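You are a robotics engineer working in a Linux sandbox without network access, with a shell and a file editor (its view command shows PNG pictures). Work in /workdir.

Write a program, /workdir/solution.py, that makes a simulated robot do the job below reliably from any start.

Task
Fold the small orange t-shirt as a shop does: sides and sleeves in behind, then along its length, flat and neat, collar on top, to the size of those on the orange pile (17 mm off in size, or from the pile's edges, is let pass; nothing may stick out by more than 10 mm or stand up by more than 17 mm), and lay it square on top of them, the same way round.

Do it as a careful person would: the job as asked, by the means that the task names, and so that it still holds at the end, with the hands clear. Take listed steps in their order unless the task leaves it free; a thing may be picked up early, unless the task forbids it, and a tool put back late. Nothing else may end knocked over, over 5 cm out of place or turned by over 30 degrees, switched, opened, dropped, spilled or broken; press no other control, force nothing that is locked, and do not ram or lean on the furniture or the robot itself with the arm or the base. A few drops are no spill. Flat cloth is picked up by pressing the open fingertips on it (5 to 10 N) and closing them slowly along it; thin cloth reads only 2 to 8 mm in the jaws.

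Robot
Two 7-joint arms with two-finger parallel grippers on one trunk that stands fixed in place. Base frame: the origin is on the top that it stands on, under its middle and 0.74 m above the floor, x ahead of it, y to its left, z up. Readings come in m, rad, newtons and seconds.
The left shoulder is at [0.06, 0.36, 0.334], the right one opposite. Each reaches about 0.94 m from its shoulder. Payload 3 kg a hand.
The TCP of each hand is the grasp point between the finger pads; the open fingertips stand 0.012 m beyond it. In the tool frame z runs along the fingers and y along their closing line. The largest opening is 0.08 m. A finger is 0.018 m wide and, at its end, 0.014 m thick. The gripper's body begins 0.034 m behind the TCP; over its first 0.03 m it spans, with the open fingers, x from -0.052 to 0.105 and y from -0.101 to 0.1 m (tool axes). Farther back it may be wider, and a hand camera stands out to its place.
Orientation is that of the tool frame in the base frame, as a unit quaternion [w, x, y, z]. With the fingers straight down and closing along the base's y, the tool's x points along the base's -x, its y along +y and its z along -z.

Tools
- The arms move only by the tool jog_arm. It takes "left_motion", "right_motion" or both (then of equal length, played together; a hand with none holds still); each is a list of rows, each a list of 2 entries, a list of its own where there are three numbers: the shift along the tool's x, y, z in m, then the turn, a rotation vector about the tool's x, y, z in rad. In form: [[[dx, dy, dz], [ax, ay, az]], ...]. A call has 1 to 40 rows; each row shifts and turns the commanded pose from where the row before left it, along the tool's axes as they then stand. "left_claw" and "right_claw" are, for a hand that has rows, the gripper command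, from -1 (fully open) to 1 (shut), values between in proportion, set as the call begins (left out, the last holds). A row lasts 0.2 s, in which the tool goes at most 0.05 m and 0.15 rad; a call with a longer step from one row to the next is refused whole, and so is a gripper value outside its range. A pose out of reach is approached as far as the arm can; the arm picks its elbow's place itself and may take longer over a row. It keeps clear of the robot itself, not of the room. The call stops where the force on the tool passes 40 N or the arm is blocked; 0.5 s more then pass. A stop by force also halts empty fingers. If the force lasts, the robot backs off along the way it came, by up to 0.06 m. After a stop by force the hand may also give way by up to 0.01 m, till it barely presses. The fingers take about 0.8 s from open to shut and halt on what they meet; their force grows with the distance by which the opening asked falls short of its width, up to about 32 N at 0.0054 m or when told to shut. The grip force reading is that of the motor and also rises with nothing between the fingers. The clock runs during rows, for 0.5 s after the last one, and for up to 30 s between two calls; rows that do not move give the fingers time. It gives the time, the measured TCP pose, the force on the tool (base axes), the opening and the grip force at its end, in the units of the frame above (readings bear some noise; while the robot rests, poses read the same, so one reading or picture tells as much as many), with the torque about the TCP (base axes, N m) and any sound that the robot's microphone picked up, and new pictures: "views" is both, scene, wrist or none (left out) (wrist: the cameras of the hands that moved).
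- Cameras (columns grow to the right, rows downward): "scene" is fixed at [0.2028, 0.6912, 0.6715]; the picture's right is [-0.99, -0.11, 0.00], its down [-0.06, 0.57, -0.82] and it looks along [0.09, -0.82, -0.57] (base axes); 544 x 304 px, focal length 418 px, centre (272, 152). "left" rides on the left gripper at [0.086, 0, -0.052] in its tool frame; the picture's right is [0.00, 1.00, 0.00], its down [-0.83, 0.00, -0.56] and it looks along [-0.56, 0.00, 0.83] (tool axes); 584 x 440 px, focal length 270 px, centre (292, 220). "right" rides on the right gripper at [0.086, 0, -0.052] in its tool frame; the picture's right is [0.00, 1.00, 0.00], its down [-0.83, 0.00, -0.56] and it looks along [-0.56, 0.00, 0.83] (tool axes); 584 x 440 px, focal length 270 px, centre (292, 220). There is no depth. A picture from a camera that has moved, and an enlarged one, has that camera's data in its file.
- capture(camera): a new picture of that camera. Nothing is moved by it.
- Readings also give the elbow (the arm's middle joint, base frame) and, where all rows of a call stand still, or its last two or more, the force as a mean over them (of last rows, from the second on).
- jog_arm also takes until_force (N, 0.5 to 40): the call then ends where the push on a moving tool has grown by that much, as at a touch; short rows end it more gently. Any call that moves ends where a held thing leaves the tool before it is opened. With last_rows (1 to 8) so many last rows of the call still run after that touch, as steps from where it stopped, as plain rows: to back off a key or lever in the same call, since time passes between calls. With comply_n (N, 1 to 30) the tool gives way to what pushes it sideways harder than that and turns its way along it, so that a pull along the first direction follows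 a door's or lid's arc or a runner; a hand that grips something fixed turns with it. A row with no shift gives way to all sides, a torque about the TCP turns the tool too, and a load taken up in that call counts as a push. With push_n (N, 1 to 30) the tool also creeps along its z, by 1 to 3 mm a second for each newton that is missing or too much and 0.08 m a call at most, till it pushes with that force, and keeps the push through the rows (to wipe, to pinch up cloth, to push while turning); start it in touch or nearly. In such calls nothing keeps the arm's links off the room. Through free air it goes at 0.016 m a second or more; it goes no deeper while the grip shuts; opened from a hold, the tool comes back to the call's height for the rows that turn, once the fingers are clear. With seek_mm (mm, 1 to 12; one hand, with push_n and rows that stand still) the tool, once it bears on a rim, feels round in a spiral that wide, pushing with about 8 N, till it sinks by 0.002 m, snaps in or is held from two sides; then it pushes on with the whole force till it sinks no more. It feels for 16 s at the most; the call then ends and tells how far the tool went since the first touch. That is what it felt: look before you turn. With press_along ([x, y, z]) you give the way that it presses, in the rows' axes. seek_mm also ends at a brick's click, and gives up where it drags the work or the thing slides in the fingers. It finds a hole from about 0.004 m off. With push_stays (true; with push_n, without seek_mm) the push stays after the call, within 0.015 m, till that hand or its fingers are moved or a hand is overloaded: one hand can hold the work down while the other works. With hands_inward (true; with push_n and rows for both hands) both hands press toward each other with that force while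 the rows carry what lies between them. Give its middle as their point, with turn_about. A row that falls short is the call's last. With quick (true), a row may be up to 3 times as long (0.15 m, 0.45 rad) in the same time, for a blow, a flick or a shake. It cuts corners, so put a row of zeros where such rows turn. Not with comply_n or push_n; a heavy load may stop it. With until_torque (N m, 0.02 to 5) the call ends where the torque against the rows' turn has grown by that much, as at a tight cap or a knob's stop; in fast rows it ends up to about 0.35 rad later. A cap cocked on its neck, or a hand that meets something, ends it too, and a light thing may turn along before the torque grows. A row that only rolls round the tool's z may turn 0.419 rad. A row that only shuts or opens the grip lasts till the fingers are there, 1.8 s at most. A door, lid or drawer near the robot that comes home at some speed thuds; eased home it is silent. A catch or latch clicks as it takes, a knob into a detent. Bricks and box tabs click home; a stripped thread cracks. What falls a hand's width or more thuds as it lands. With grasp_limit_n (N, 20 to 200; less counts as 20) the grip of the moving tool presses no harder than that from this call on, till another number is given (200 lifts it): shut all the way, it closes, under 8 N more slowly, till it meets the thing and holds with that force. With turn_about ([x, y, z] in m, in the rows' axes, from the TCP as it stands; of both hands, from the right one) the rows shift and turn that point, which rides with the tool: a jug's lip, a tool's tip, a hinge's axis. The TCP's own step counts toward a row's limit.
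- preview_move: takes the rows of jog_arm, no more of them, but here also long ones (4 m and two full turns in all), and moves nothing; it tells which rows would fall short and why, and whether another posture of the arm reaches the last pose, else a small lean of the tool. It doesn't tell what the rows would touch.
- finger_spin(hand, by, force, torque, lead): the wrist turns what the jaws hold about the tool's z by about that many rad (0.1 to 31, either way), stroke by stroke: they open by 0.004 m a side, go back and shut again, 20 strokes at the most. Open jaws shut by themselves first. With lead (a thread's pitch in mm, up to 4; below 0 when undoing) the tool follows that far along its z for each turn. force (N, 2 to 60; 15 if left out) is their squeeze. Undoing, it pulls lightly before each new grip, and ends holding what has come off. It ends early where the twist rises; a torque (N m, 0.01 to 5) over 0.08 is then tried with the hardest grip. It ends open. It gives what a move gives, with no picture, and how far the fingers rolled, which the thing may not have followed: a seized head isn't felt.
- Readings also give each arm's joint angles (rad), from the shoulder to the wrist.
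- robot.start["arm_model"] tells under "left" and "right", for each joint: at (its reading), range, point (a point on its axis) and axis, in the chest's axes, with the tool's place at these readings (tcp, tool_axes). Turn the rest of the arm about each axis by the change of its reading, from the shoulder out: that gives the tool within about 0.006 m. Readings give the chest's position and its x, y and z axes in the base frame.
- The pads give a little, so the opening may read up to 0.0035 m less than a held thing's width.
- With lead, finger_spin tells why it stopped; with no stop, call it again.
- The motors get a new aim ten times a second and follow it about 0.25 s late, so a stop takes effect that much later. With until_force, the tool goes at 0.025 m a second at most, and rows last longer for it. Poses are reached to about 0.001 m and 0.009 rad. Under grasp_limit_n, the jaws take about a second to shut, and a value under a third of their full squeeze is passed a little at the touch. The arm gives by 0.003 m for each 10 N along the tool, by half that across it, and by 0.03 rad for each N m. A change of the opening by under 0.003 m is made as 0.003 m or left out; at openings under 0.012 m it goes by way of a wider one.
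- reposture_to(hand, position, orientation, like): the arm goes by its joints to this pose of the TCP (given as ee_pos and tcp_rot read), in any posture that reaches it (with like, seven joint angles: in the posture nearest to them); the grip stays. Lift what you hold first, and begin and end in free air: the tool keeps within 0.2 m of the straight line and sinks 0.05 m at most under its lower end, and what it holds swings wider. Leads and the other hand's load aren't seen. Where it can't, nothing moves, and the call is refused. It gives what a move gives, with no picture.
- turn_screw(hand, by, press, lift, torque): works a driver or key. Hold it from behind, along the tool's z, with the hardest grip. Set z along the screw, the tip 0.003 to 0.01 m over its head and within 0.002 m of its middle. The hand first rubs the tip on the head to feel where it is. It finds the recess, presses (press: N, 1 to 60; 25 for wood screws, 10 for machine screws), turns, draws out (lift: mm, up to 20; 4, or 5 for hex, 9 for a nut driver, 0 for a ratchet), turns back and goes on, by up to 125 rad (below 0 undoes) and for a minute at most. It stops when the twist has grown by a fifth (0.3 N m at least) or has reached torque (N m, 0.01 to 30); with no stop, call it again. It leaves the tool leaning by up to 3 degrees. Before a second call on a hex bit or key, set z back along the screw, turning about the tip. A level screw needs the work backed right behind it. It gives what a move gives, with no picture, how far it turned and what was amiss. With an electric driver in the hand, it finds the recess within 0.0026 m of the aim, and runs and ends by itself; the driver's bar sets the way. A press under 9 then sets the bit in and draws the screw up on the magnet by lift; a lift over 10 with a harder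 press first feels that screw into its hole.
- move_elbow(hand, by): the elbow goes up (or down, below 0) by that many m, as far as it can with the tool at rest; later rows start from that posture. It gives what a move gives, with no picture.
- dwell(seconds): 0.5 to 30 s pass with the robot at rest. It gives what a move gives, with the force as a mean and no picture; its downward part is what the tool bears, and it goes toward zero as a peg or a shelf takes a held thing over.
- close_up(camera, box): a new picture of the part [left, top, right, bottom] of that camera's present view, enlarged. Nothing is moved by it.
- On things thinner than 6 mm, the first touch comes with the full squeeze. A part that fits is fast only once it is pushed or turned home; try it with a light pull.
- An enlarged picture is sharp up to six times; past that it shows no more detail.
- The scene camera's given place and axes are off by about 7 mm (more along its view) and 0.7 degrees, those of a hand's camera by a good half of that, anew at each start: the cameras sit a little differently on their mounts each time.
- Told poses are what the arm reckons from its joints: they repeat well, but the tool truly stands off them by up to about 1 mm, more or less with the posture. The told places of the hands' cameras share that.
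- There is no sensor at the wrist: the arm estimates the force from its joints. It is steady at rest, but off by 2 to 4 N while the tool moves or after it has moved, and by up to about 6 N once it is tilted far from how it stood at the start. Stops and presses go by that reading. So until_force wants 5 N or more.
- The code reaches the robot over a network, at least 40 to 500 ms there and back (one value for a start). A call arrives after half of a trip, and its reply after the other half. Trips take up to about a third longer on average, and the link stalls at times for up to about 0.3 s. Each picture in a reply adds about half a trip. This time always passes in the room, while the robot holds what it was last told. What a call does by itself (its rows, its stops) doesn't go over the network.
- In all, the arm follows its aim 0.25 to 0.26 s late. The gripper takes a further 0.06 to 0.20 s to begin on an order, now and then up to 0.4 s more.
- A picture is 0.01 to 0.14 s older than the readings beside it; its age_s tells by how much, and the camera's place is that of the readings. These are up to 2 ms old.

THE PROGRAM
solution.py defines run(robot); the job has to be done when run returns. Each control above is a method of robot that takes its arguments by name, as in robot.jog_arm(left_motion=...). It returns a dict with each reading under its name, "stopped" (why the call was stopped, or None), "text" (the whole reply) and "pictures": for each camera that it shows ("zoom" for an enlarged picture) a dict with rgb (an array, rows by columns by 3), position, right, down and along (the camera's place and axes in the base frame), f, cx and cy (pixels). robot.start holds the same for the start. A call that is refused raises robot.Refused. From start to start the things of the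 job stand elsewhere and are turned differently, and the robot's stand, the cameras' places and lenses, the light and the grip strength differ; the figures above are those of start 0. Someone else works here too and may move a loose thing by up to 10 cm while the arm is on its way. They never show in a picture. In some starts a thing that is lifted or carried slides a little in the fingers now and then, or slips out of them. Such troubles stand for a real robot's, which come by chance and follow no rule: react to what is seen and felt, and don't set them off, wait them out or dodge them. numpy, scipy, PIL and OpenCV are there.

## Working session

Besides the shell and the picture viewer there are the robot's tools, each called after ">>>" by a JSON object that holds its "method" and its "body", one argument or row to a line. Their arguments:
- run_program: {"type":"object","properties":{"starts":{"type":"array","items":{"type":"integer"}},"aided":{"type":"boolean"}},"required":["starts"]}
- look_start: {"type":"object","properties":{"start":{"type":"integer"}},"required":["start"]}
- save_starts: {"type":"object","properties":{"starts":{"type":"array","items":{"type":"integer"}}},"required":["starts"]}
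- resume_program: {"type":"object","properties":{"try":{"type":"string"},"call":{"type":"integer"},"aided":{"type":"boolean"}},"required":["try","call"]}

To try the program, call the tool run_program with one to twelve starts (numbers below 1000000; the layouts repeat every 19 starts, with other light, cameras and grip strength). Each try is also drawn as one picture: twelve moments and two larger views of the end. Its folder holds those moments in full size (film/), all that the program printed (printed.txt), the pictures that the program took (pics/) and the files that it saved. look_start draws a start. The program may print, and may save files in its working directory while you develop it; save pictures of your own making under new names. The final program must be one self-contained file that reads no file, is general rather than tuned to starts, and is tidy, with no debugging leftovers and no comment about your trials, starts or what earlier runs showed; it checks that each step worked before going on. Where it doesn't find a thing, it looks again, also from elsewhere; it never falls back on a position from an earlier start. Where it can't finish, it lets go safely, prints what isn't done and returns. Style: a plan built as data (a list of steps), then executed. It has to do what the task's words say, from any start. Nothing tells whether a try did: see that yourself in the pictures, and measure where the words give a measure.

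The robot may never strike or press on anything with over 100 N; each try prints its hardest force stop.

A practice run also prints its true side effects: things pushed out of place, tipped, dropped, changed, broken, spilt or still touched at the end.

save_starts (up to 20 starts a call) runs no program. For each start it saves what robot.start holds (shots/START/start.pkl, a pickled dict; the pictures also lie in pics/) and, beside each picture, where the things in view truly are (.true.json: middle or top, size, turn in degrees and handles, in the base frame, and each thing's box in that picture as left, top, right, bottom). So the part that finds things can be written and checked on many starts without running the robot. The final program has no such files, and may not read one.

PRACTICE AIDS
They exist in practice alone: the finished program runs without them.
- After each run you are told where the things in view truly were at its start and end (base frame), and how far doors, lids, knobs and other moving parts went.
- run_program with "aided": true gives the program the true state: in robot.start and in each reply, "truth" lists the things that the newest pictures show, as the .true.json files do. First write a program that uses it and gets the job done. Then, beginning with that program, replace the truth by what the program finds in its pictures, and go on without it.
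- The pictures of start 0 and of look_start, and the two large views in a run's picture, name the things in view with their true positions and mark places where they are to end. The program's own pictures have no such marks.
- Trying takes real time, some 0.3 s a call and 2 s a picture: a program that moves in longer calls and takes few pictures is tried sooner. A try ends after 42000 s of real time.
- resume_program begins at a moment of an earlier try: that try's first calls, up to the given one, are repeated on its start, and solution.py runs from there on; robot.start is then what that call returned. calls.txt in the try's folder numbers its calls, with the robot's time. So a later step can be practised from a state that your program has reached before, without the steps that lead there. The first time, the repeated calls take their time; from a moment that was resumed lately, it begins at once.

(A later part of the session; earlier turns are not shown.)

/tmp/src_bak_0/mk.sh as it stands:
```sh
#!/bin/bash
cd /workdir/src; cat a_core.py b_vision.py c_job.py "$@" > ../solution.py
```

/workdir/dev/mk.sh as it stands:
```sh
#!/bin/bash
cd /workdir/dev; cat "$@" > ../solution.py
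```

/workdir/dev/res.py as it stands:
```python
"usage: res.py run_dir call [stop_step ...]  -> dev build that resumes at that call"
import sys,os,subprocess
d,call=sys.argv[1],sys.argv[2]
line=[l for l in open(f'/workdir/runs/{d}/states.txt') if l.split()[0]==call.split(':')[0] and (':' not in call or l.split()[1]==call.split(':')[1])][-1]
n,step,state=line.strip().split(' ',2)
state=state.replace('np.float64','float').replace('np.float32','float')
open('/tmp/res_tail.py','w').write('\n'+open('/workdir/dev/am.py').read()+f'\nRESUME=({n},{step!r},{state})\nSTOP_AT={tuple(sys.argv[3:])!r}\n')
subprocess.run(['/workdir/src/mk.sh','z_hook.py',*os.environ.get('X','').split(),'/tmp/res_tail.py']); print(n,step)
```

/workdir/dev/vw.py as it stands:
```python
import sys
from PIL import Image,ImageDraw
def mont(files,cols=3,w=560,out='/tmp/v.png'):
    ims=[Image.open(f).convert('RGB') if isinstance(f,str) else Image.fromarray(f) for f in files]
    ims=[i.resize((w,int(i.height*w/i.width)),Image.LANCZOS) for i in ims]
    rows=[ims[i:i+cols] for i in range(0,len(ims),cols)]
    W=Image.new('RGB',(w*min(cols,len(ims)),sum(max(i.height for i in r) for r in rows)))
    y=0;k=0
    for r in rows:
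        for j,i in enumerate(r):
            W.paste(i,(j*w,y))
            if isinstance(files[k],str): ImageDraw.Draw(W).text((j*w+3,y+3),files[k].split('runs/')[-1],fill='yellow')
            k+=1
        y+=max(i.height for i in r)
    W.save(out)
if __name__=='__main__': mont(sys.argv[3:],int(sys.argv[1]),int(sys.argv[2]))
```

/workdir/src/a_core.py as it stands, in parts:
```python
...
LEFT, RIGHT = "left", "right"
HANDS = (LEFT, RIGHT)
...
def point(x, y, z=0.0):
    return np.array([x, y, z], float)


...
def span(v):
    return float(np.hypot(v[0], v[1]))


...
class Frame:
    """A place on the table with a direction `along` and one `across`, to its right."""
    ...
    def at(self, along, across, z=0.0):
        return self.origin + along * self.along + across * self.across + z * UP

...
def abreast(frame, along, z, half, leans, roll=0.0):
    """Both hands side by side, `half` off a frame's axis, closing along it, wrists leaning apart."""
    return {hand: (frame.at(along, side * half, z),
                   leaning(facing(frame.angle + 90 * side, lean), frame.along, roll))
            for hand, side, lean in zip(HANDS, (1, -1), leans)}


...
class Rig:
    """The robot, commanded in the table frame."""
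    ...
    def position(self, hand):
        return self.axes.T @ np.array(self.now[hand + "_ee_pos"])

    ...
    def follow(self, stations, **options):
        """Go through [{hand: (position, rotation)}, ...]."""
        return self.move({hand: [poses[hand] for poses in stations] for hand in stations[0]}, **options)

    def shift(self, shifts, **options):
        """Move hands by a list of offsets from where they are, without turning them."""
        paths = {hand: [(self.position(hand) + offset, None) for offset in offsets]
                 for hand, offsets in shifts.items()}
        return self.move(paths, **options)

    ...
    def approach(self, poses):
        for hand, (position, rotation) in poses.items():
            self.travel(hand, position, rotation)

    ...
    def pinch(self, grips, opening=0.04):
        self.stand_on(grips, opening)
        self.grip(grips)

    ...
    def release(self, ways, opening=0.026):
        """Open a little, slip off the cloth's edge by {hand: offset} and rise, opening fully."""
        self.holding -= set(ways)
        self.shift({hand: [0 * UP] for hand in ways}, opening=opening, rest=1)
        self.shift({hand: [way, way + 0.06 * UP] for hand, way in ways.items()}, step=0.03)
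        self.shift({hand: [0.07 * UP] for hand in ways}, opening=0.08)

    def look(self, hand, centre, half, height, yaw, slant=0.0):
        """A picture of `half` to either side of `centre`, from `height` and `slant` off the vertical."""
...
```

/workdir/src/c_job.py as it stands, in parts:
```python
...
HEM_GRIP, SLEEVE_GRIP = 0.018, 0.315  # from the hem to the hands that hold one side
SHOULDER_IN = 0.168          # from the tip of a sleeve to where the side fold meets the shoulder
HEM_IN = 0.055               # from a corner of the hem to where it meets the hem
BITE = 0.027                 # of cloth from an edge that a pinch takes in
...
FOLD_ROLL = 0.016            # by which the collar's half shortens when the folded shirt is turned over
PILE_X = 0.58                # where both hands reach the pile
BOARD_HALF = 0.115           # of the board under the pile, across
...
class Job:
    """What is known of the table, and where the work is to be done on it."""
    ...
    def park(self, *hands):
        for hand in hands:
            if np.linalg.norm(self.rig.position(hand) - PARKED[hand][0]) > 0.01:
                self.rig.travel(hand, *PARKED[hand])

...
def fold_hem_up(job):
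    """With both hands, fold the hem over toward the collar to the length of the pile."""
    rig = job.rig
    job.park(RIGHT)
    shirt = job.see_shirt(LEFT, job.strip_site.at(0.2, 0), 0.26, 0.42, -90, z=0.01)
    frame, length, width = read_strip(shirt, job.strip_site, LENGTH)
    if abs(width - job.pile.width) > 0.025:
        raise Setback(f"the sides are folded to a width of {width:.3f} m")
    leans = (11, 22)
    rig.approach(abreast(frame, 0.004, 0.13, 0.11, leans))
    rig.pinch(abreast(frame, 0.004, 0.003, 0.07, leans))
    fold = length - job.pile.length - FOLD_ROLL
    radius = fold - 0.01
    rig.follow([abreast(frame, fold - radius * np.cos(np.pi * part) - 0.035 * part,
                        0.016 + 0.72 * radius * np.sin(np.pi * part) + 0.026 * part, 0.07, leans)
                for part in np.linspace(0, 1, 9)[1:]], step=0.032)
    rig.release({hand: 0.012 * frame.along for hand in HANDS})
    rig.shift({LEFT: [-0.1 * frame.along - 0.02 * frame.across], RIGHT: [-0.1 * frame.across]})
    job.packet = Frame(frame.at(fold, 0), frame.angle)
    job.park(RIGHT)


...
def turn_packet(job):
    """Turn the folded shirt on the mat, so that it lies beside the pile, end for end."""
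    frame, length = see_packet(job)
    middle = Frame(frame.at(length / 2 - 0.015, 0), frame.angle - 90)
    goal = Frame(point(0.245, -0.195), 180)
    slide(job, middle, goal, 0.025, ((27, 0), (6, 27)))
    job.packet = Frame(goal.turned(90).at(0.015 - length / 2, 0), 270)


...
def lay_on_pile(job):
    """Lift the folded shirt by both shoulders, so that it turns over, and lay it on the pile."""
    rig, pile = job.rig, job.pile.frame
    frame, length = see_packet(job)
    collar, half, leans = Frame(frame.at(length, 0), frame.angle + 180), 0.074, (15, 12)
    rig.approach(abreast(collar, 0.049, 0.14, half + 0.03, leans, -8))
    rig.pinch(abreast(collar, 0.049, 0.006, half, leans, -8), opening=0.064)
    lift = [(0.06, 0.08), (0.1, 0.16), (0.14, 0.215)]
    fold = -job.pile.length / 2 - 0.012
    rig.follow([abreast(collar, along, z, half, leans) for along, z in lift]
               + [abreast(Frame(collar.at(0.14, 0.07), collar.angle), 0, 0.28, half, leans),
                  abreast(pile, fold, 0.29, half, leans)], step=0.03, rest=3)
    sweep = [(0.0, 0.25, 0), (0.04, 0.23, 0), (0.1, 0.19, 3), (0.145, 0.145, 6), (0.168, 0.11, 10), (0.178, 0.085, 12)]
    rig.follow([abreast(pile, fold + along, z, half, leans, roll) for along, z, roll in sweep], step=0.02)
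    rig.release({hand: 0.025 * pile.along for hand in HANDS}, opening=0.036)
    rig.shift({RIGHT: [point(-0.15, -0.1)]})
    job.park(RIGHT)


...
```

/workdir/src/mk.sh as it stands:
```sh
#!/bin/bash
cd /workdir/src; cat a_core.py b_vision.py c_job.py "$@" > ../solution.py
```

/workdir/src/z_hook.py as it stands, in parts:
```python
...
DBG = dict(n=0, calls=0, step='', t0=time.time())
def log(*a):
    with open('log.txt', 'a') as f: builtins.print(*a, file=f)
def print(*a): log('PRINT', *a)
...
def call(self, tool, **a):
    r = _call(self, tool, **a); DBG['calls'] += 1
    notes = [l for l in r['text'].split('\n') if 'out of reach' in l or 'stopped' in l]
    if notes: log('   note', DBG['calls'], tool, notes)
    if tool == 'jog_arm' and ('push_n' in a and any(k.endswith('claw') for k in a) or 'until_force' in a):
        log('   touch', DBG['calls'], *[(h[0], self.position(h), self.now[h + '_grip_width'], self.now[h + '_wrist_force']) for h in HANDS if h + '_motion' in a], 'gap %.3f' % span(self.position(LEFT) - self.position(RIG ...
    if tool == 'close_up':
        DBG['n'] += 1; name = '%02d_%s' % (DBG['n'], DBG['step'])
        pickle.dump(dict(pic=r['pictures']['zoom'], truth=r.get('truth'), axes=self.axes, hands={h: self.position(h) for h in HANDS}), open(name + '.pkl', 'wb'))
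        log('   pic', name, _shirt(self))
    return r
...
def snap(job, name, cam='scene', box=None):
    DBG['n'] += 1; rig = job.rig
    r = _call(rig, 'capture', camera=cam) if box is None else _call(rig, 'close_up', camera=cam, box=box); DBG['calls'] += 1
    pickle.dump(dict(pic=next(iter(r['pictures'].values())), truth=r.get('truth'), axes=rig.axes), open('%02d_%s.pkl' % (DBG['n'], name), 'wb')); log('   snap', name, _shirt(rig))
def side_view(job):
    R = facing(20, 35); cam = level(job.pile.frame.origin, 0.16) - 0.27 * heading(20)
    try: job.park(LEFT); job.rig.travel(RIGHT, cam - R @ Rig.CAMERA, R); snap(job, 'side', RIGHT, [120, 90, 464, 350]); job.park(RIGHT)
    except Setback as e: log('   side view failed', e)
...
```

View /tmp/v.png

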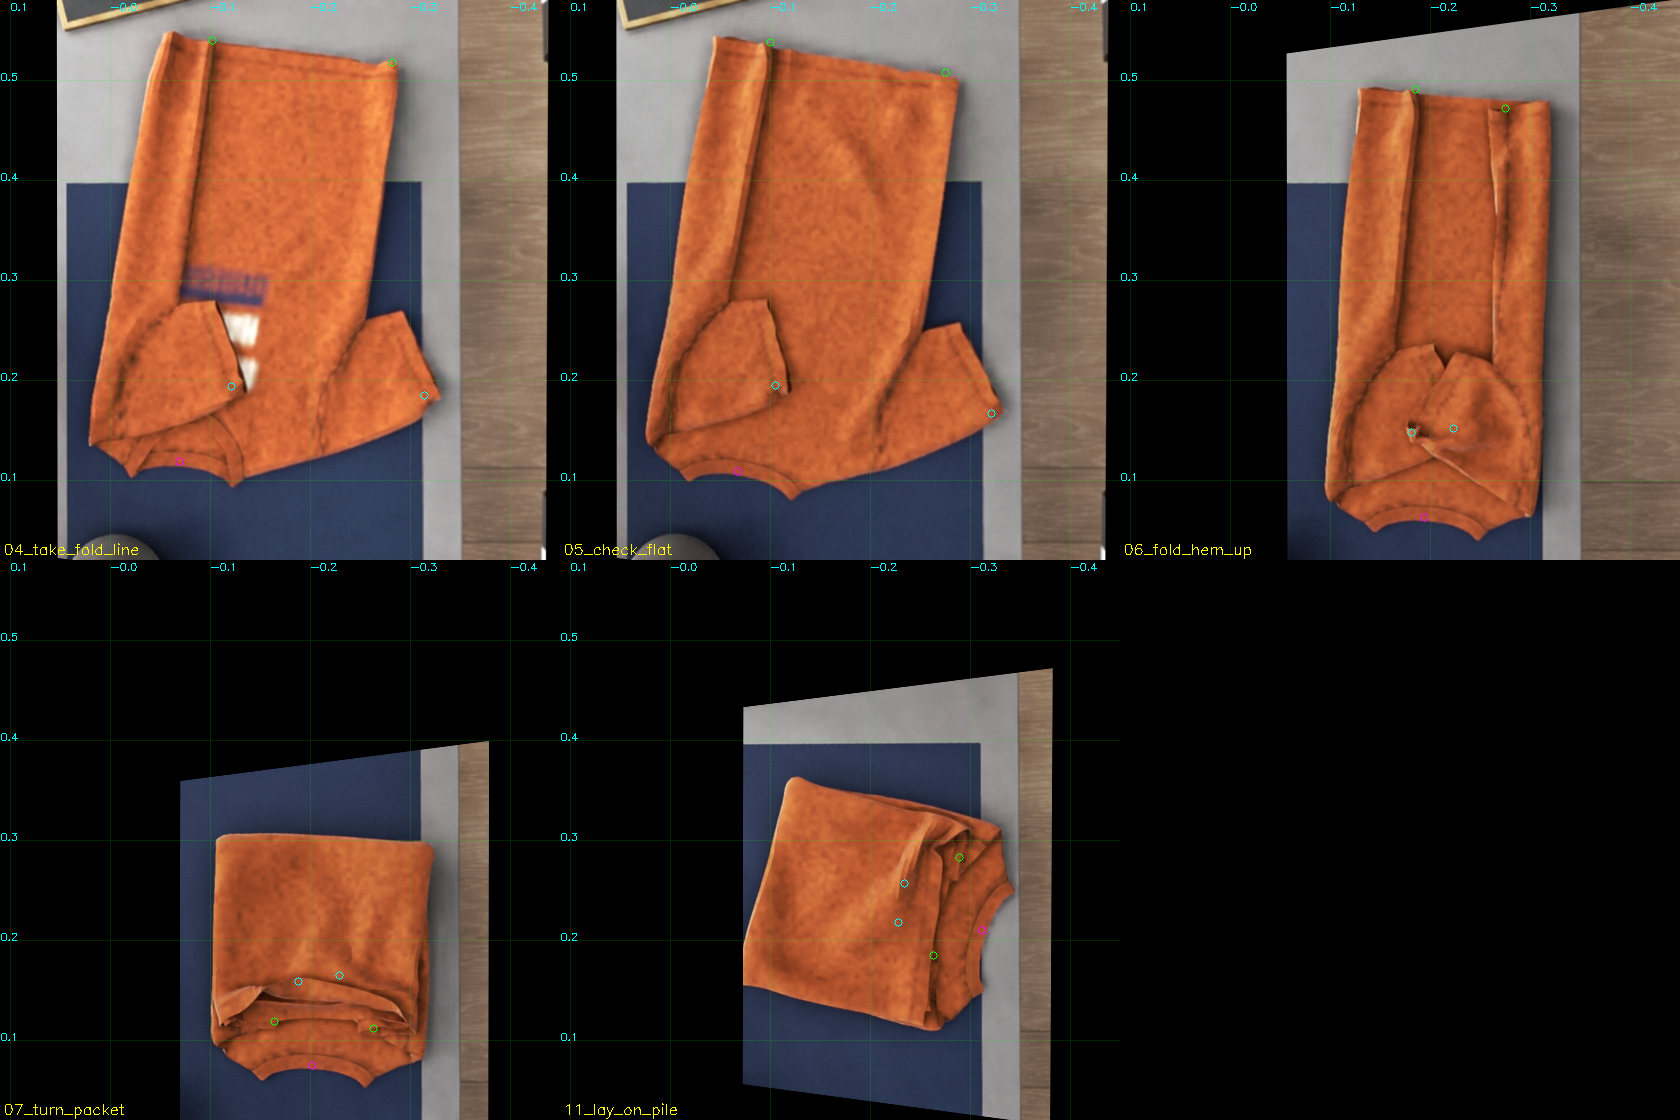

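```bash
cd /workdir/runs/035_start0; tail -8 calls.txt | cut -c1-300; ls film; python3 ../../dev/v2.py 2 760 07_*.pkl 11_*.pkl 12_*.pkl 06_*.pkl
```

```text
151 327.1 s reposture_to
152 329.5 s reposture_to
153 330.9 s jog_arm
154 333.6 s jog_arm
155 334.6 s jog_arm
156 337.4 s jog_arm
157 339.0 s jog_arm
158 339.0 s capture
00_119s.png
01_135s.png
02_142s.png
03_162s.png
04_183s.png
05_209s.png
06_221s.png
07_248s.png
08_279s.png
09_313s.png
10_331s.png
11_339s.png
```

View /tmp/v.png

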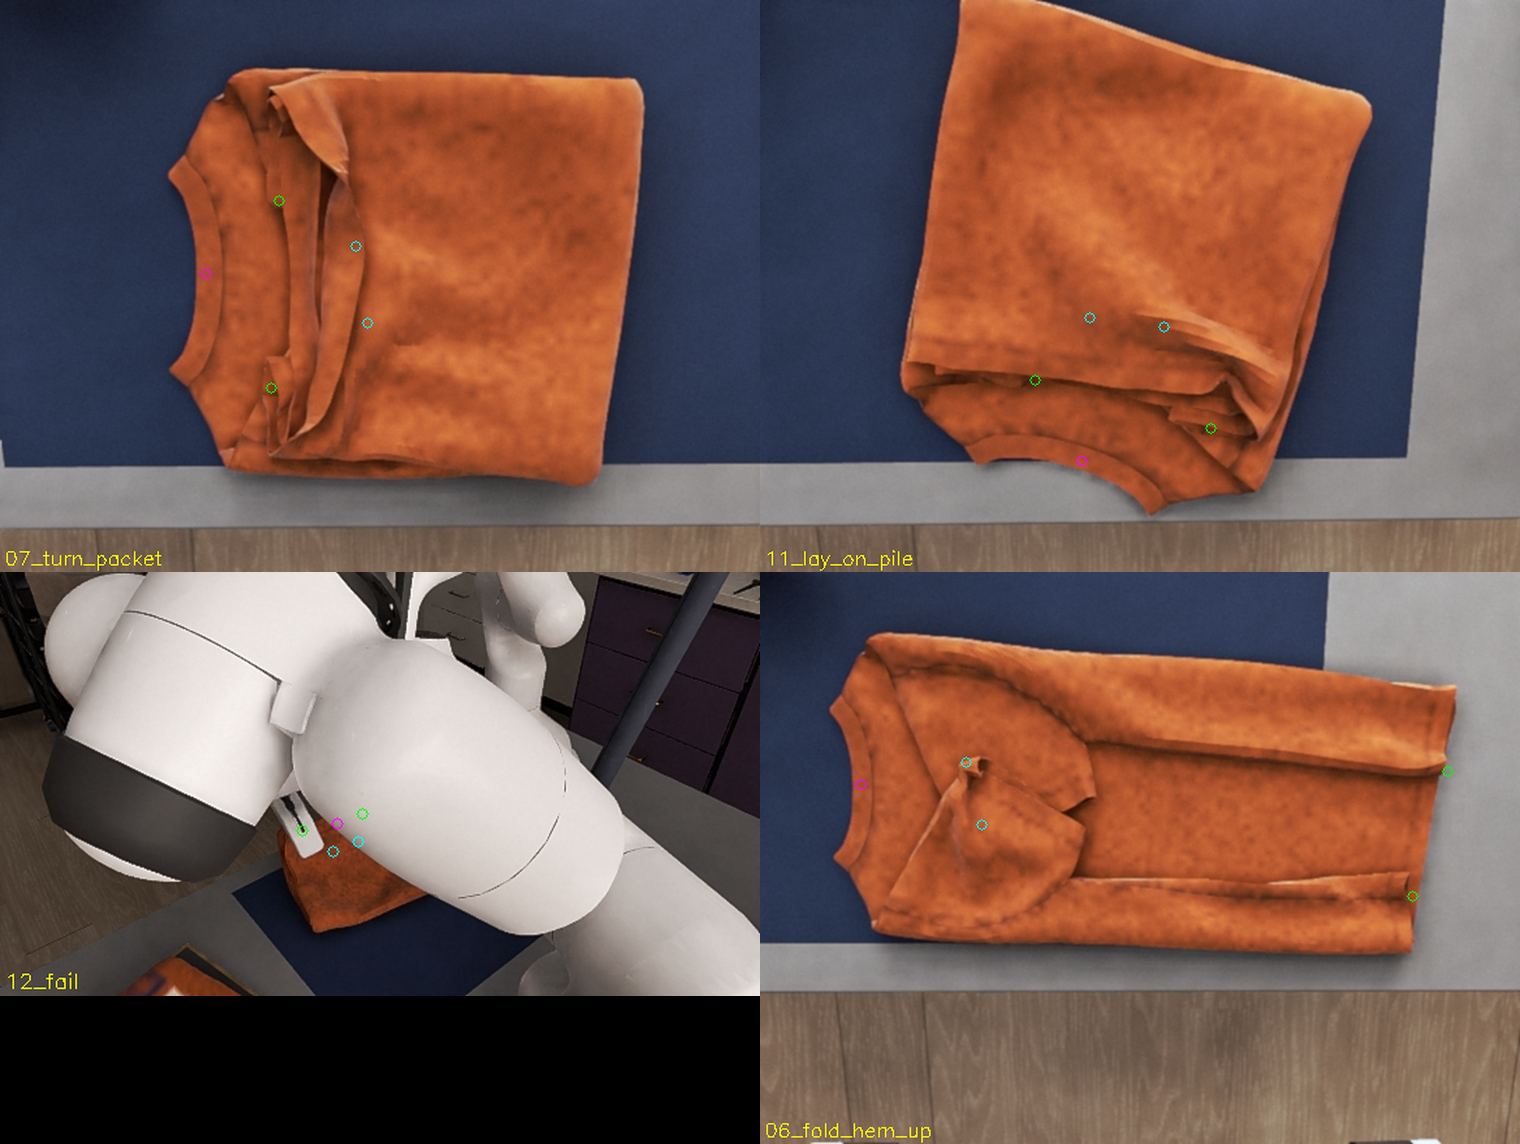

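View /workdir/runs/035_start0/film.png

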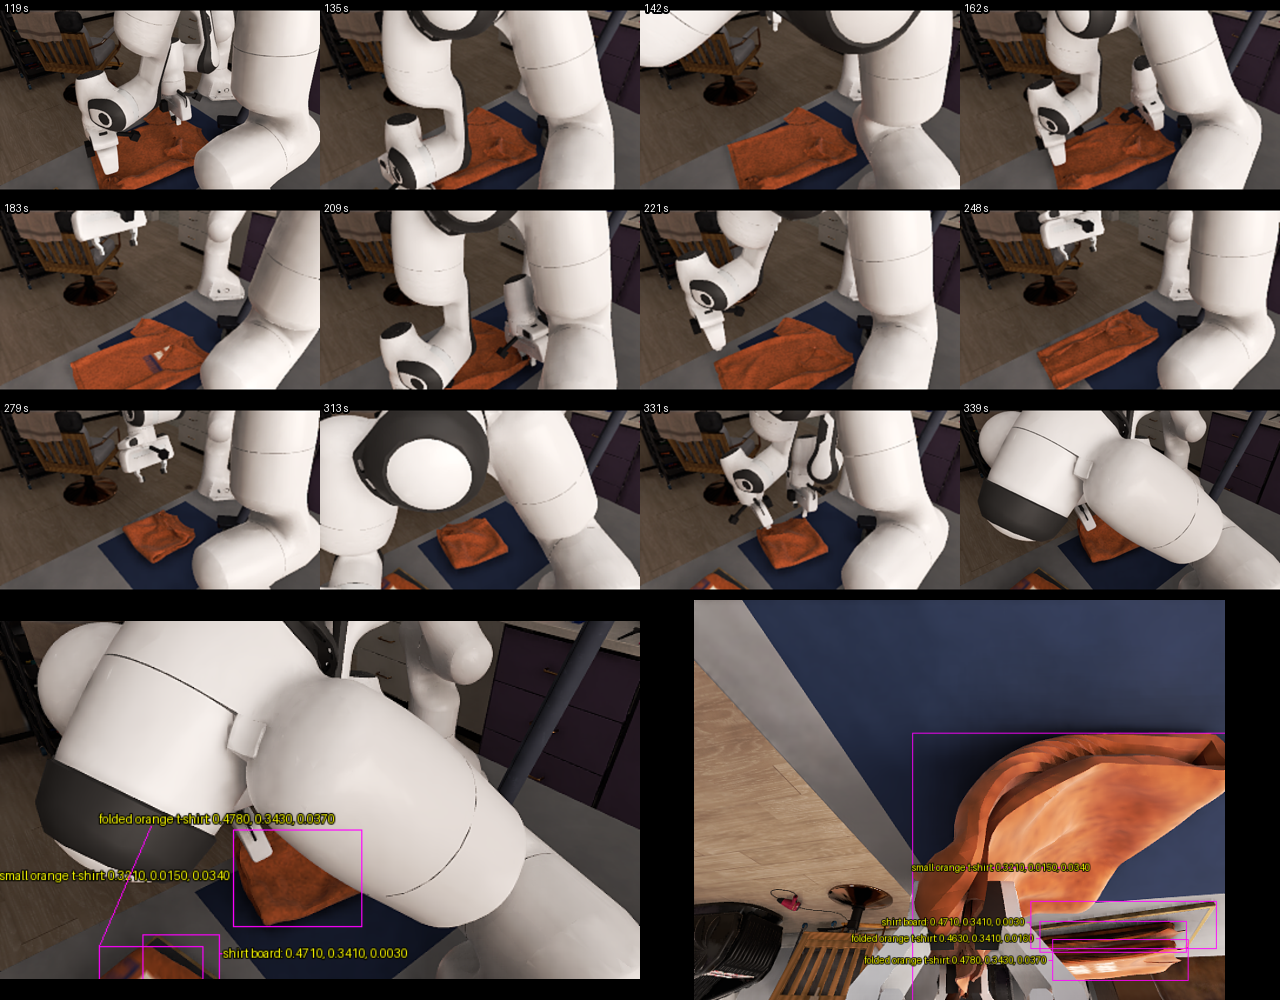

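```bash
cd /workdir; python3 - <<'E'
p='src/z_hook.py'; s=open(p).read()
s=s.replace("""    notes = [l for l in r['text']""","""    with open('poses.txt', 'a') as f: builtins.print(DBG['calls'], DBG['step'], tool, *[x for h in HANDS for x in (h[0].upper(), self.position(h), np.array(self.now[h + '_joint angles']).round(2), 'w', self.now[h + '_grip_width'], 'F', np.array(self.now[h + '_wrist_force']))], file=f)
    notes = [l for l in r['text']""")
open(p,'w').write(s)
p='src/c_job.py'; s=open(p).read()
s=s.replace("SHOULDER_IN = 0.168 ","SHOULDER_IN = 0.177 ").replace("HEM_IN = 0.055 ","HEM_IN = 0.062 ").replace("PILE_X = 0.58 ","PILE_X = 0.61 ")
old=s[s.index("    leans = (11, 22)\n"):s.index("    job.packet = Frame(frame.at(fold, 0), frame.angle)")]
new='''    half, leans = 0.068, (15, 22)
    rig.approach(abreast(frame, 0.004, 0.13, 0.11, leans, -11))
    rig.pinch(abreast(frame, 0.004, 0.002, half, leans, -11))
    fold = length - job.pile.length - FOLD_ROLL
    radius = fold - 0.01
    rig.follow([abreast(frame, fold - radius * np.cos(np.pi * part) - 0.035 * part,
                        0.016 + 0.72 * radius * np.sin(np.pi * part) + 0.026 * part, half, leans, 21 * part - 11)
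                for part in np.linspace(0, 1, 9)[1:]], step=0.032)
    rig.release({hand: 0.035 * frame.along for hand in HANDS})
    rig.shift({LEFT: [-0.1 * frame.along - 0.02 * frame.across], RIGHT: [-0.1 * frame.across]})
'''
s=s.replace(old,new)
s=s.replace("goal = Frame(point(0.245, -0.195), 180)","goal = Frame(point(0.28, -0.195), 186)")
s=s.replace("0.074, (15, 12)","0.074, (20, 16)")
open(p,'w').write(s)
open('src/t_late.py','w').write('''
_move = Rig.move
def move(rig, paths, **k):
    if DBG['step'] in TRACE and len(next(iter(paths.values()))) > 4:
        class J: pass
        J.rig = rig
        for i in range(len(next(iter(paths.values())))):
            _move(rig, {h: p[i:i + 1] for h, p in paths.items()}, **k); log('   at', rig.position(LEFT), rig.position(RIGHT)); snap(J, 'trace', LEFT)
        return False
    return _move(rig, paths, **k)
Rig.move = move
TRACE = ('fold_second_side',)
def let_go(job):
    snap(job, 'fail'); raise StopIteration
def square_up_(job):
    DBG['step'] = 'last'; job.rig.look(LEFT, job.pile.frame.origin, 0.2, 0.34, job.pile.frame.angle - 90); side_view(job); raise StopIteration
PLAN = [s._replace(action=square_up_) if s.name == 'square it up' and 0 else s for s in PLAN]
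''')
E
cat runs/035_start0/states.txt | cut -c1-400 | sed -n 6,8p; src/mk.sh z_hook.py; python3 dev/mock.py 0 3;  X=t_late.py python3 dev/res.py 035_start0 103
```

```text
100 check_flat {'table_edge': -0.35599999999999976, 'clear_to': 0.58, 'site': ('Frame', [0.525230443547526, -0.13635477133888807, 0.0], 171), 'strip_site': ('Frame', [0.47, -0.24599999999999977, 0.0], 180), 'pile': ('Pile', ('Frame', [0.7112516760826111, -0.06845542788505554, 0.0], 106.38952445983887), 0.22595876455307007, 0.18724559247493744, None), 'pushed': 0.18196628837016088, 'flat': ('Flat',
103 take_free_side {'table_edge': -0.35599999999999976, 'clear_to': 0.58, 'site': ('Frame', [0.525230443547526, -0.13635477133888807, 0.0], 171), 'strip_site': ('Frame', [0.47, -0.24599999999999977, 0.0], 180), 'pile': ('Pile', ('Frame', [0.7112516760826111, -0.06845542788505554, 0.0], 106.38952445983887), 0.22595876455307007, 0.18724559247493744, None), 'pushed': 0.18196628837016088, 'flat': ('Fl
109 fold_second_side {'table_edge': -0.35599999999999976, 'clear_to': 0.58, 'site': ('Frame', [0.525230443547526, -0.13635477133888807, 0.0], 171), 'strip_site': ('Frame', [0.47, -0.24599999999999977, 0.0], 180), 'pile': ('Pile', ('Frame', [0.7112516760826111, -0.06845542788505554, 0.0], 106.38952445983887), 0.22595876455307007, 0.18724559247493744, None), 'pushed': 0.18196628837016088, 'flat': ('
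0 t=395
    ('lay_flat', 'arms') (-0.004, 59, [0.22, -0.04, 0.26], [1.63, -0.12, -0.37, 2.44, 0.33, 0.67, -0.29])
    ('lay_flat', 'rpole') (0.001, 59, [0.23, 0.04, 0.15], [1.7, 0.26, -0.26, 2.31, 1.07, 0.44, -0.13])
    ('lay_folded', 'rpole') (-0.058, 75, [0.14, 0.01, 0.02], [1.93, 0.5, -0.34, 2.38, 1.73, 0.36, -3.79])
    ('lay_folded', 'rlim') (-0.142, 75, [0.14, 0.01, 0.02], [1.93, 0.5, -0.34, 2.38, 1.73, 0.36, -3.79])
    ('check_flat', 'rpole') (-0.03, 77, [0.14, 0.01, 0.15], [2.04, 0.07, -0.49, 2.59, 0.99, 0.31, -3.14])
    ('turn_packet', 'arms') (0.013, 111, [0.12, -0.24, 0.04], [0.94, 0.23, -0.0, 2.88, -0.03, 0.01, 0.11])
    ('lay_on_pile', 'rlim') (-1.312, 136, [0.52, -0.02, 0.09], [4.17, -0.98, -2.93, 1.27, -0.64, 0.75, 0.59])
3 t=384
    ('lay_flat', 'arms') (-0.002, 219, [0.22, -0.08, 0.26], [1.59, -0.17, -0.4, 2.49, 0.31, 0.69, -0.34])
    ('lay_folded', 'rlim') (-0.241, 235, [0.14, -0.03, 0.02], [1.88, 0.46, -0.36, 2.45, 1.75, 0.38, -3.89])
    ('lay_folded', 'rpole') (-0.031, 235, [0.14, -0.03, 0.02], [1.88, 0.46, -0.36, 2.45, 1.75, 0.38, -3.89])
    ('check_flat', 'rpole') (-0.002, 237, [0.14, -0.03, 0.15], [1.96, 0.01, -0.49, 2.66, 0.96, 0.31, -3.2])
    ('turn_packet', 'arms') (0.013, 271, [0.12, -0.28, 0.04], [0.82, 0.22, 0.01, 2.9, -0.03, 0.0, -0.0])
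    ('lay_on_pile', 'rlim') (-1.162, 296, [0.55, -0.17, 0.09], [4.02, -0.94, -3.0, 1.33, -0.6, 0.76, 0.71])
103 take_free_side
```

>>> {"method": "resume_program", "body": {
  "try": "035_start0",
  "call": 103,
  "aided": true
}}

```text
start 0: the program ran to its end; ended at 266 s after 38 calls; force stops 0; side effects: kt board was pushed out of place; kt tee is still touched; picture: runs/036_start0/film.png
truly, at the start (base frame, m): small orange t-shirt middle [0.178, 0.033, 0.022], its own corners (two of the hem, then the upper outer ends) [[0.227, 0.007, 0.003], [0.171, 0.033, 0.002], [0.208, 0.097, 0.001], [0.114, -0.072, 0.002]], the middle of its top edge [0.122, 0.048, 0.002], 22% lying open; folded orange t-shirt middle [0.448, 0.304, 0.037], turned 57.0 degrees; folded orange t-shirt middle [0.432, 0.303, 0.016], turned 54.0 degrees; shirt board middle [0.441, 0.303, 0.003], turned 55.0 degrees
truly, at the end (base frame, m): small orange t-shirt middle [0.284, -0.016, 0.011], its own corners (two of the hem, then the upper outer ends) [[0.2, -0.04, 0.026], [0.261, -0.105, 0.014], [0.235, -0.016, 0.012], [0.269, -0.063, 0.007]], the middle of its top edge [0.185, -0.102, 0.002], 32% lying open
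```

```bash
cd /workdir/runs/036_start0; cat log.txt | cut -c1-250; python3 ../../dev/v2.py 3 560 *hem_up*.pkl *turn*.pkl *lay_on*.pkl *squ*.pkl *side.pkl *fail.pkl
```

```text
STEP take_free_side call 103 t=219 real 382
   pinch {'l': (array([ 0.482, -0.277,  0.   ]), -9, 'z0.0151'), 'r': (array([ 0.175, -0.323,  0.   ]), -9, 'z0.0160')}
   touch 109 ('l', array([ 0.483, -0.277,  0.015]), 0.0025, [-1.9, -1.4, 5.2]) ('r', array([ 0.175, -0.324,  0.015]), 0.0022, [-0.1, 2.2, 4.1]) gap 0.311
STEP fold_second_side call 109 t=228 real 420 ('l', 0.0025) ('r', 0.0022)
   at [ 0.482 -0.276  0.022] [ 0.175 -0.323  0.023]
   snap trace open 0.77 top 0.023 corners [[ 0.537 -0.112  0.013] [ 0.503 -0.283  0.012] [ 0.163 -0.322  0.008] [ 0.197 -0.115  0.007] [ 0.112 -0.078  0.002]]
   at [ 0.452 -0.376  0.026] [ 0.156 -0.469  0.026]
   snap trace open 0.77 top 0.026 corners [[ 0.484 -0.203  0.013] [ 0.474 -0.379  0.016] [ 0.144 -0.47   0.01 ] [ 0.151 -0.255  0.007] [ 0.062 -0.231  0.002]]
   at [ 0.452 -0.369  0.038] [ 0.155 -0.45   0.077]
   snap trace open 0.75 top 0.070 corners [[ 0.484 -0.203  0.013] [ 0.474 -0.373  0.028] [ 0.144 -0.452  0.062] [ 0.151 -0.255  0.007] [ 0.062 -0.231  0.002]]
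   at [ 0.452 -0.352  0.052] [ 0.154 -0.4    0.119]
   snap trace open 0.70 top 0.112 corners [[ 0.484 -0.203  0.013] [ 0.473 -0.357  0.042] [ 0.143 -0.403  0.104] [ 0.151 -0.255  0.007] [ 0.062 -0.231  0.002]]
   at [ 0.453 -0.331  0.057] [ 0.156 -0.33   0.136]
   snap trace open 0.62 top 0.129 corners [[ 0.484 -0.203  0.013] [ 0.474 -0.337  0.048] [ 0.145 -0.334  0.121] [ 0.151 -0.255  0.007] [ 0.061 -0.231  0.002]]
   at [ 0.452 -0.309  0.054] [ 0.154 -0.261  0.122]
   snap trace open 0.57 top 0.116 corners [[ 0.484 -0.203  0.013] [ 0.474 -0.315  0.044] [ 0.144 -0.267  0.108] [ 0.151 -0.255  0.007] [ 0.061 -0.231  0.002]]
   at [ 0.452 -0.292  0.041] [ 0.155 -0.211  0.084]
   snap trace open 0.55 top 0.078 corners [[ 0.484 -0.203  0.013] [ 0.474 -0.298  0.032] [ 0.144 -0.218  0.07 ] [ 0.151 -0.255  0.007] [ 0.061 -0.231  0.002]]
   at [ 0.451 -0.287  0.024] [ 0.156 -0.192  0.029]
   snap trace open 0.55 top 0.026 corners [[ 0.484 -0.203  0.013] [ 0.473 -0.293  0.016] [ 0.144 -0.201  0.017] [ 0.151 -0.255  0.007] [ 0.061 -0.231  0.002]]
STEP fold_hem_up call 128 t=242 real 543
   pic 09_fold_hem_up open 0.56 top 0.026 corners [[ 0.484 -0.203  0.014] [ 0.466 -0.288  0.016] [ 0.152 -0.179  0.013] [ 0.145 -0.235  0.007] [ 0.057 -0.205  0.002]]
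   strip [ 0.476 -0.239  0.   ] 175.5 [0.434 0.193]
   pinch {'l': (array([ 0.477, -0.171,  0.002]), -95, 'z0.0201'), 'r': (array([ 0.466, -0.307,  0.002]), 85, 'z0.0207')}
   touch 137 ('l', array([ 0.477, -0.173,  0.018]), 0.003, [-2.7, -0.4, 4.6]) ('r', array([ 0.467, -0.305,  0.018]), 0.003, [-1.0, -0.6, 6.7]) gap 0.132
   note 140 jog_arm ["stopped in row 3 (left hand): the arm was blocked (arm near the robot's body); the commanded pose is now the measured one"]
PRINT Could not fold it along its length: the arm was stopped: stopped in row 3 (left hand): the arm was blocked (arm near the robot's body); the commanded pose is now the measured one.
   snap fail open 0.32 top 0.052 corners [[ 0.113 -0.17   0.026] [ 0.11  -0.259  0.014] [ 0.155 -0.177  0.012] [ 0.146 -0.235  0.007] [ 0.059 -0.203  0.002]]
STOPPED
END real 646Traceback (most recent call last):
  File "/workdir/runs/036_start0/../../dev/v2.py", line 33, in <module>
    ims=[orth(f,*map(float,a[4:8]),px) for f in a[8:]] if a[3]=='o' else [raw(f) for f in a[3:]]
                                                                          ~~~^^^
  File "/workdir/runs/036_start0/../../dev/v2.py", line 15, in raw
    d=pickle.load(open(f,'rb')); p=d['pic']; o=p['rgb'].copy()
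                  ~~~~^^^^^^^^
FileNotFoundError: [Errno 2] No such file or directory: '*turn*.pkl'
```

```bash
cd /workdir/runs/036_start0; tail -12 poses.txt | cut -c1-330; python3 ../../dev/v2.py 2 700 *hem_up*.pkl *fail.pkl 08_*.pkl 06_*.pkl
```

```text
129 fold_hem_up reposture_to L [ 0.452 -0.265  0.154] [0.2  0.12 0.28 2.56 0.22 0.22 1.05] w 0.08 F [-0.4  0.7  1.7] R [ 0.03 -0.6   0.3 ] [-0.12 -0.45  0.    2.62  0.    0.97 -0.55] w 0.0798 F [ 1.   2.  -0.2]
130 fold_hem_up reposture_to L [ 0.27  -0.305  0.338] [0.75 0.16 0.09 1.81 0.   1.58 0.05] w 0.08 F [-0.1  1.5  0.9] R [ 0.03  -0.6    0.299] [-0.11 -0.45  0.    2.62 -0.    0.97 -0.55] w 0.0798 F [ 0.8  1.9 -0.2]
131 fold_hem_up close_up L [ 0.27  -0.305  0.338] [0.75 0.16 0.09 1.81 0.   1.58 0.05] w 0.08 F [-0.1  1.5  0.9] R [ 0.03  -0.6    0.299] [-0.11 -0.45  0.    2.62 -0.    0.97 -0.55] w 0.0798 F [ 0.8  1.9 -0.2]
132 fold_hem_up reposture_to L [ 0.481 -0.129  0.13 ] [ 0.4  -0.05 -0.12  2.77  0.81  0.42 -1.3 ] w 0.08 F [-0.3 -0.4  0.8] R [ 0.03  -0.6    0.299] [-0.11 -0.45  0.    2.62 -0.    0.97 -0.55] w 0.0798 F [ 0.9  1.9 -0.2]
133 fold_hem_up reposture_to L [ 0.481 -0.129  0.13 ] [ 0.4  -0.05 -0.12  2.77  0.8   0.42 -1.3 ] w 0.08 F [-1.1  0.4  0.7] R [ 0.463 -0.348  0.13 ] [ 0.59  0.76  0.04  1.46  0.37  1.18 -1.81] w 0.0798 F [ 1.7  0.7 -1.6]
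134 fold_hem_up jog_arm L [ 0.476 -0.17   0.071] [ 0.43  0.23 -0.04  2.61  1.1   0.33 -1.51] w 0.04 F [-0.6  0.3  0.3] R [ 0.467 -0.306  0.072] [ 0.63  0.85  0.07  1.46  0.37  1.07 -1.78] w 0.0398 F [ 0.   1.8 -1.1]
135 fold_hem_up jog_arm L [ 0.478 -0.171  0.022] [-0.17  0.45  0.53  2.57  0.98  0.09 -1.51] w 0.04 F [ 0.6 -0.6 -0.3] R [ 0.468 -0.307  0.021] [ 0.63  0.95  0.08  1.42  0.37  1.01 -1.8 ] w 0.0398 F [-0.4  1.7  0.8]
136 fold_hem_up jog_arm L [ 0.478 -0.172  0.02 ] [-0.17  0.46  0.53  2.56  0.98  0.07 -1.51] w 0.0398 F [-1.3  0.8  7.7] R [ 0.467 -0.307  0.021] [ 0.63  0.95  0.08  1.42  0.37  1.   -1.8 ] w 0.0395 F [-0.2 -1.6  6.9]
137 fold_hem_up jog_arm L [ 0.477 -0.173  0.018] [-0.16  0.47  0.52  2.56  0.97  0.08 -1.5 ] w 0.003 F [-2.7 -0.4  4.6] R [ 0.467 -0.305  0.018] [ 0.63  0.96  0.08  1.42  0.38  1.   -1.8 ] w 0.003 F [-1.  -0.6  6.7]
138 fold_hem_up jog_arm L [ 0.142 -0.143  0.04 ] [-1.06 -0.44  2.5   2.8   0.29 -0.14  0.32] w 0.003 F [-0.9  1.6  1.6] R [ 0.131 -0.279  0.039] [ 0.61  0.24  0.26  2.72  1.71  0.29 -3.14] w 0.003 F [0.2 1.2 0.7]
139 fold_hem_up jog_arm L [ 0.143 -0.143  0.039] [-1.06 -0.44  2.5   2.8   0.29 -0.14  0.32] w 0.026 F [0.1 0.1 1.9] R [ 0.131 -0.279  0.039] [ 0.61  0.24  0.26  2.72  1.71  0.29 -3.14] w 0.026 F [0.4 1.4 0.7]
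140 fold_hem_up jog_arm L [ 0.13  -0.142  0.039] [-1.02 -0.44  2.49  2.79  0.31 -0.12  0.34] w 0.026 F [-0.6 -1.4  0.6] R [ 0.118 -0.278  0.039] [ 0.61  0.22  0.26  2.75  1.75  0.3  -3.18] w 0.026 F [ 0.5  1.2 -0.8]
```

View /tmp/v.png

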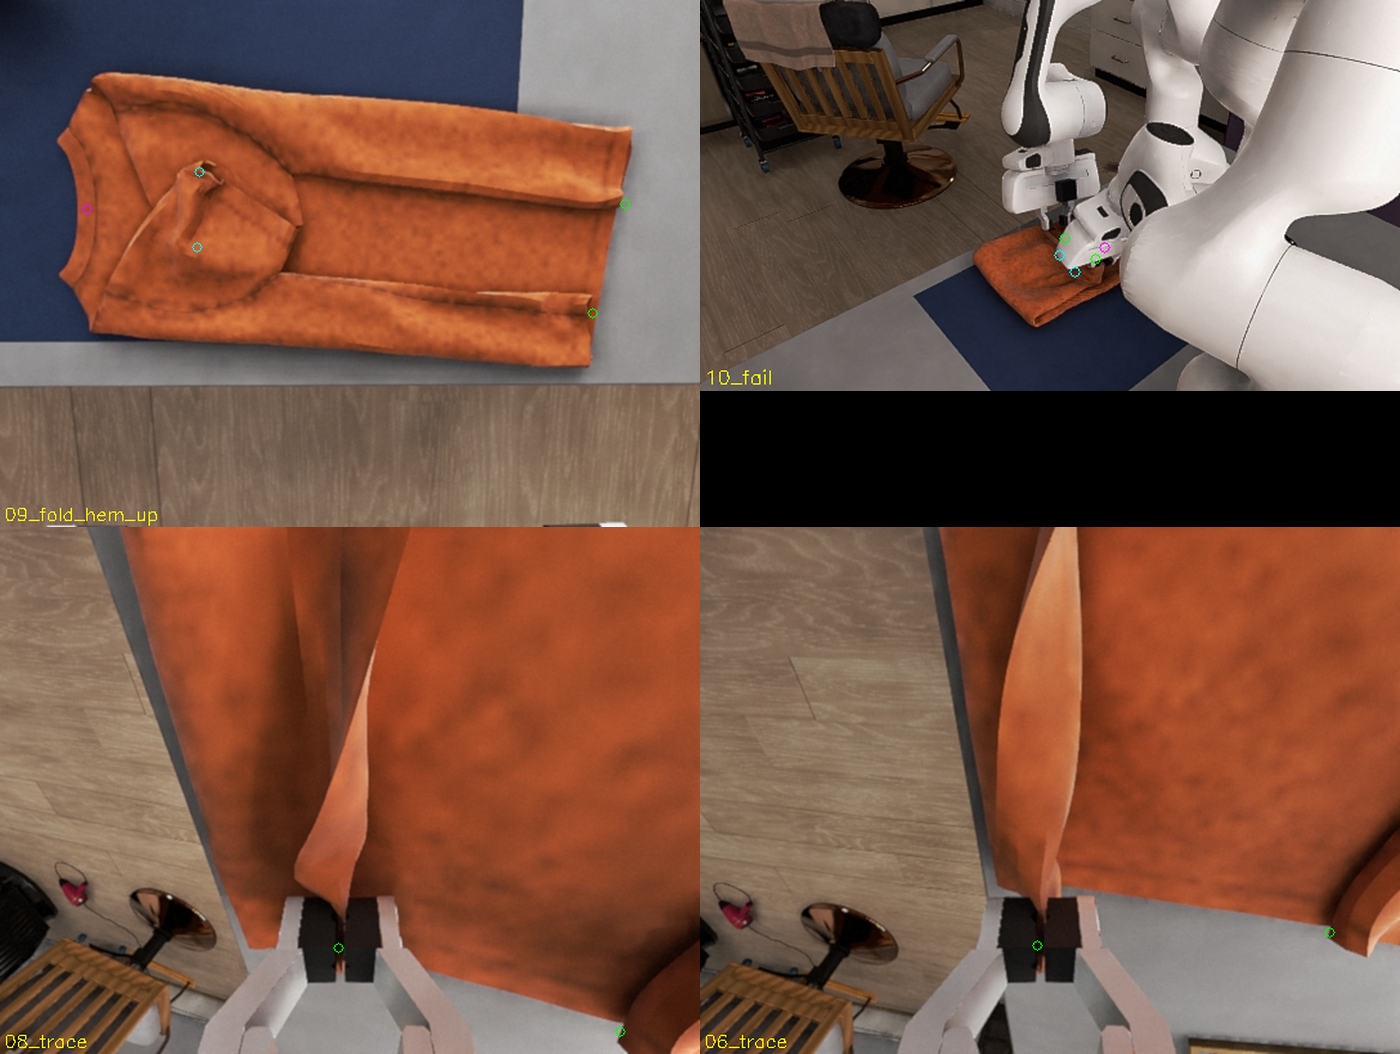

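```bash
cd /workdir; cat > src/t_probe.py <<'E'

def run(robot):
    job = Job(robot); rig = job.rig
    k = int(round(1e4 * sum(robot.start['left_ee_pos']))) 
    cases = CASES[KEYS.index(min(KEYS, key=lambda x: abs(x - k)))]
    for name, frame, z, leans, roll in cases:
        log('CASE', name, frame.origin, frame.angle, z, leans, roll)
        try:
            job.park(*HANDS)
            rig.approach(abreast(frame, 0, z, 0.11, leans, roll))
            for half in (0.11, 0.095, 0.085, 0.08, 0.075, 0.07, 0.065, 0.06):
                rig.follow([abreast(frame, 0, z, half, leans, roll)], rest=2)
                log('  half', half, 'gap %.3f' % span(rig.position(LEFT) - rig.position(RIGHT)), *[np.array(rig.now[h + '_joint angles']).round(2) for h in HANDS])
        except Setback as e: log('  FAIL', e)
        try: rig.follow([abreast(frame, 0, z + 0.05, 0.13, leans, roll)])
        except Setback as e: log('  FAIL2', e)
    log('END')
A, B, C, D = Frame(point(0.27, -0.28), 90), Frame(point(0.47, -0.24), 180), Frame(point(0.19, -0.24), 180), Frame(point(0.6, -0.1), 90)
CASES = [[('grab', A, 0.09, l, 0) for l in ((0, 0), (10, 0), (20, 0), (15, 12), (10, 10))],
         [('hem', B, 0.09, l, 0) for l in ((0, 0), (0, 10), (0, 20), (0, 30), (11, 22))],
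         [('hemend', C, 0.09, l, 0) for l in ((0, 0), (0, 10), (0, 20), (0, 30), (11, 22))],
         [('pile', D, 0.11, l, 0) for l in ((0, 10), (10, 10), (20, 10), (0, 20), (10, 25))]]
E
python3 - <<'E'
import pickle
ks=[int(round(1e4*sum(pickle.load(open(f'/workdir/shots/{k}/start.pkl','rb'))['left_ee_pos']))) for k in (2,5,7,11)]
open('/workdir/src/t_probe.py','a').write(f'KEYS={ks}\n'); print(ks)
s=pickle.load(open('/workdir/shots/0/start.pkl','rb'))
for h in('left','right'): print(s['arm_model'][h]['range'])
E
src/mk.sh z_hook.py t_probe.py
```

```text
[11995, 12082, 13073, 12335]
[[-2.86234, 2.86234], [-1.72788, 1.72788], [-2.86234, 2.86234], [0.10472, 3.03687], [-2.86234, 2.86234], [-0.57596, 3.12414], [-3.64774, 2.07694]]
[[-2.86234, 2.86234], [-1.72788, 1.72788], [-2.86234, 2.86234], [0.10472, 3.03687], [-2.86234, 2.86234], [-0.57596, 3.12414], [-3.64774, 2.07694]]
```

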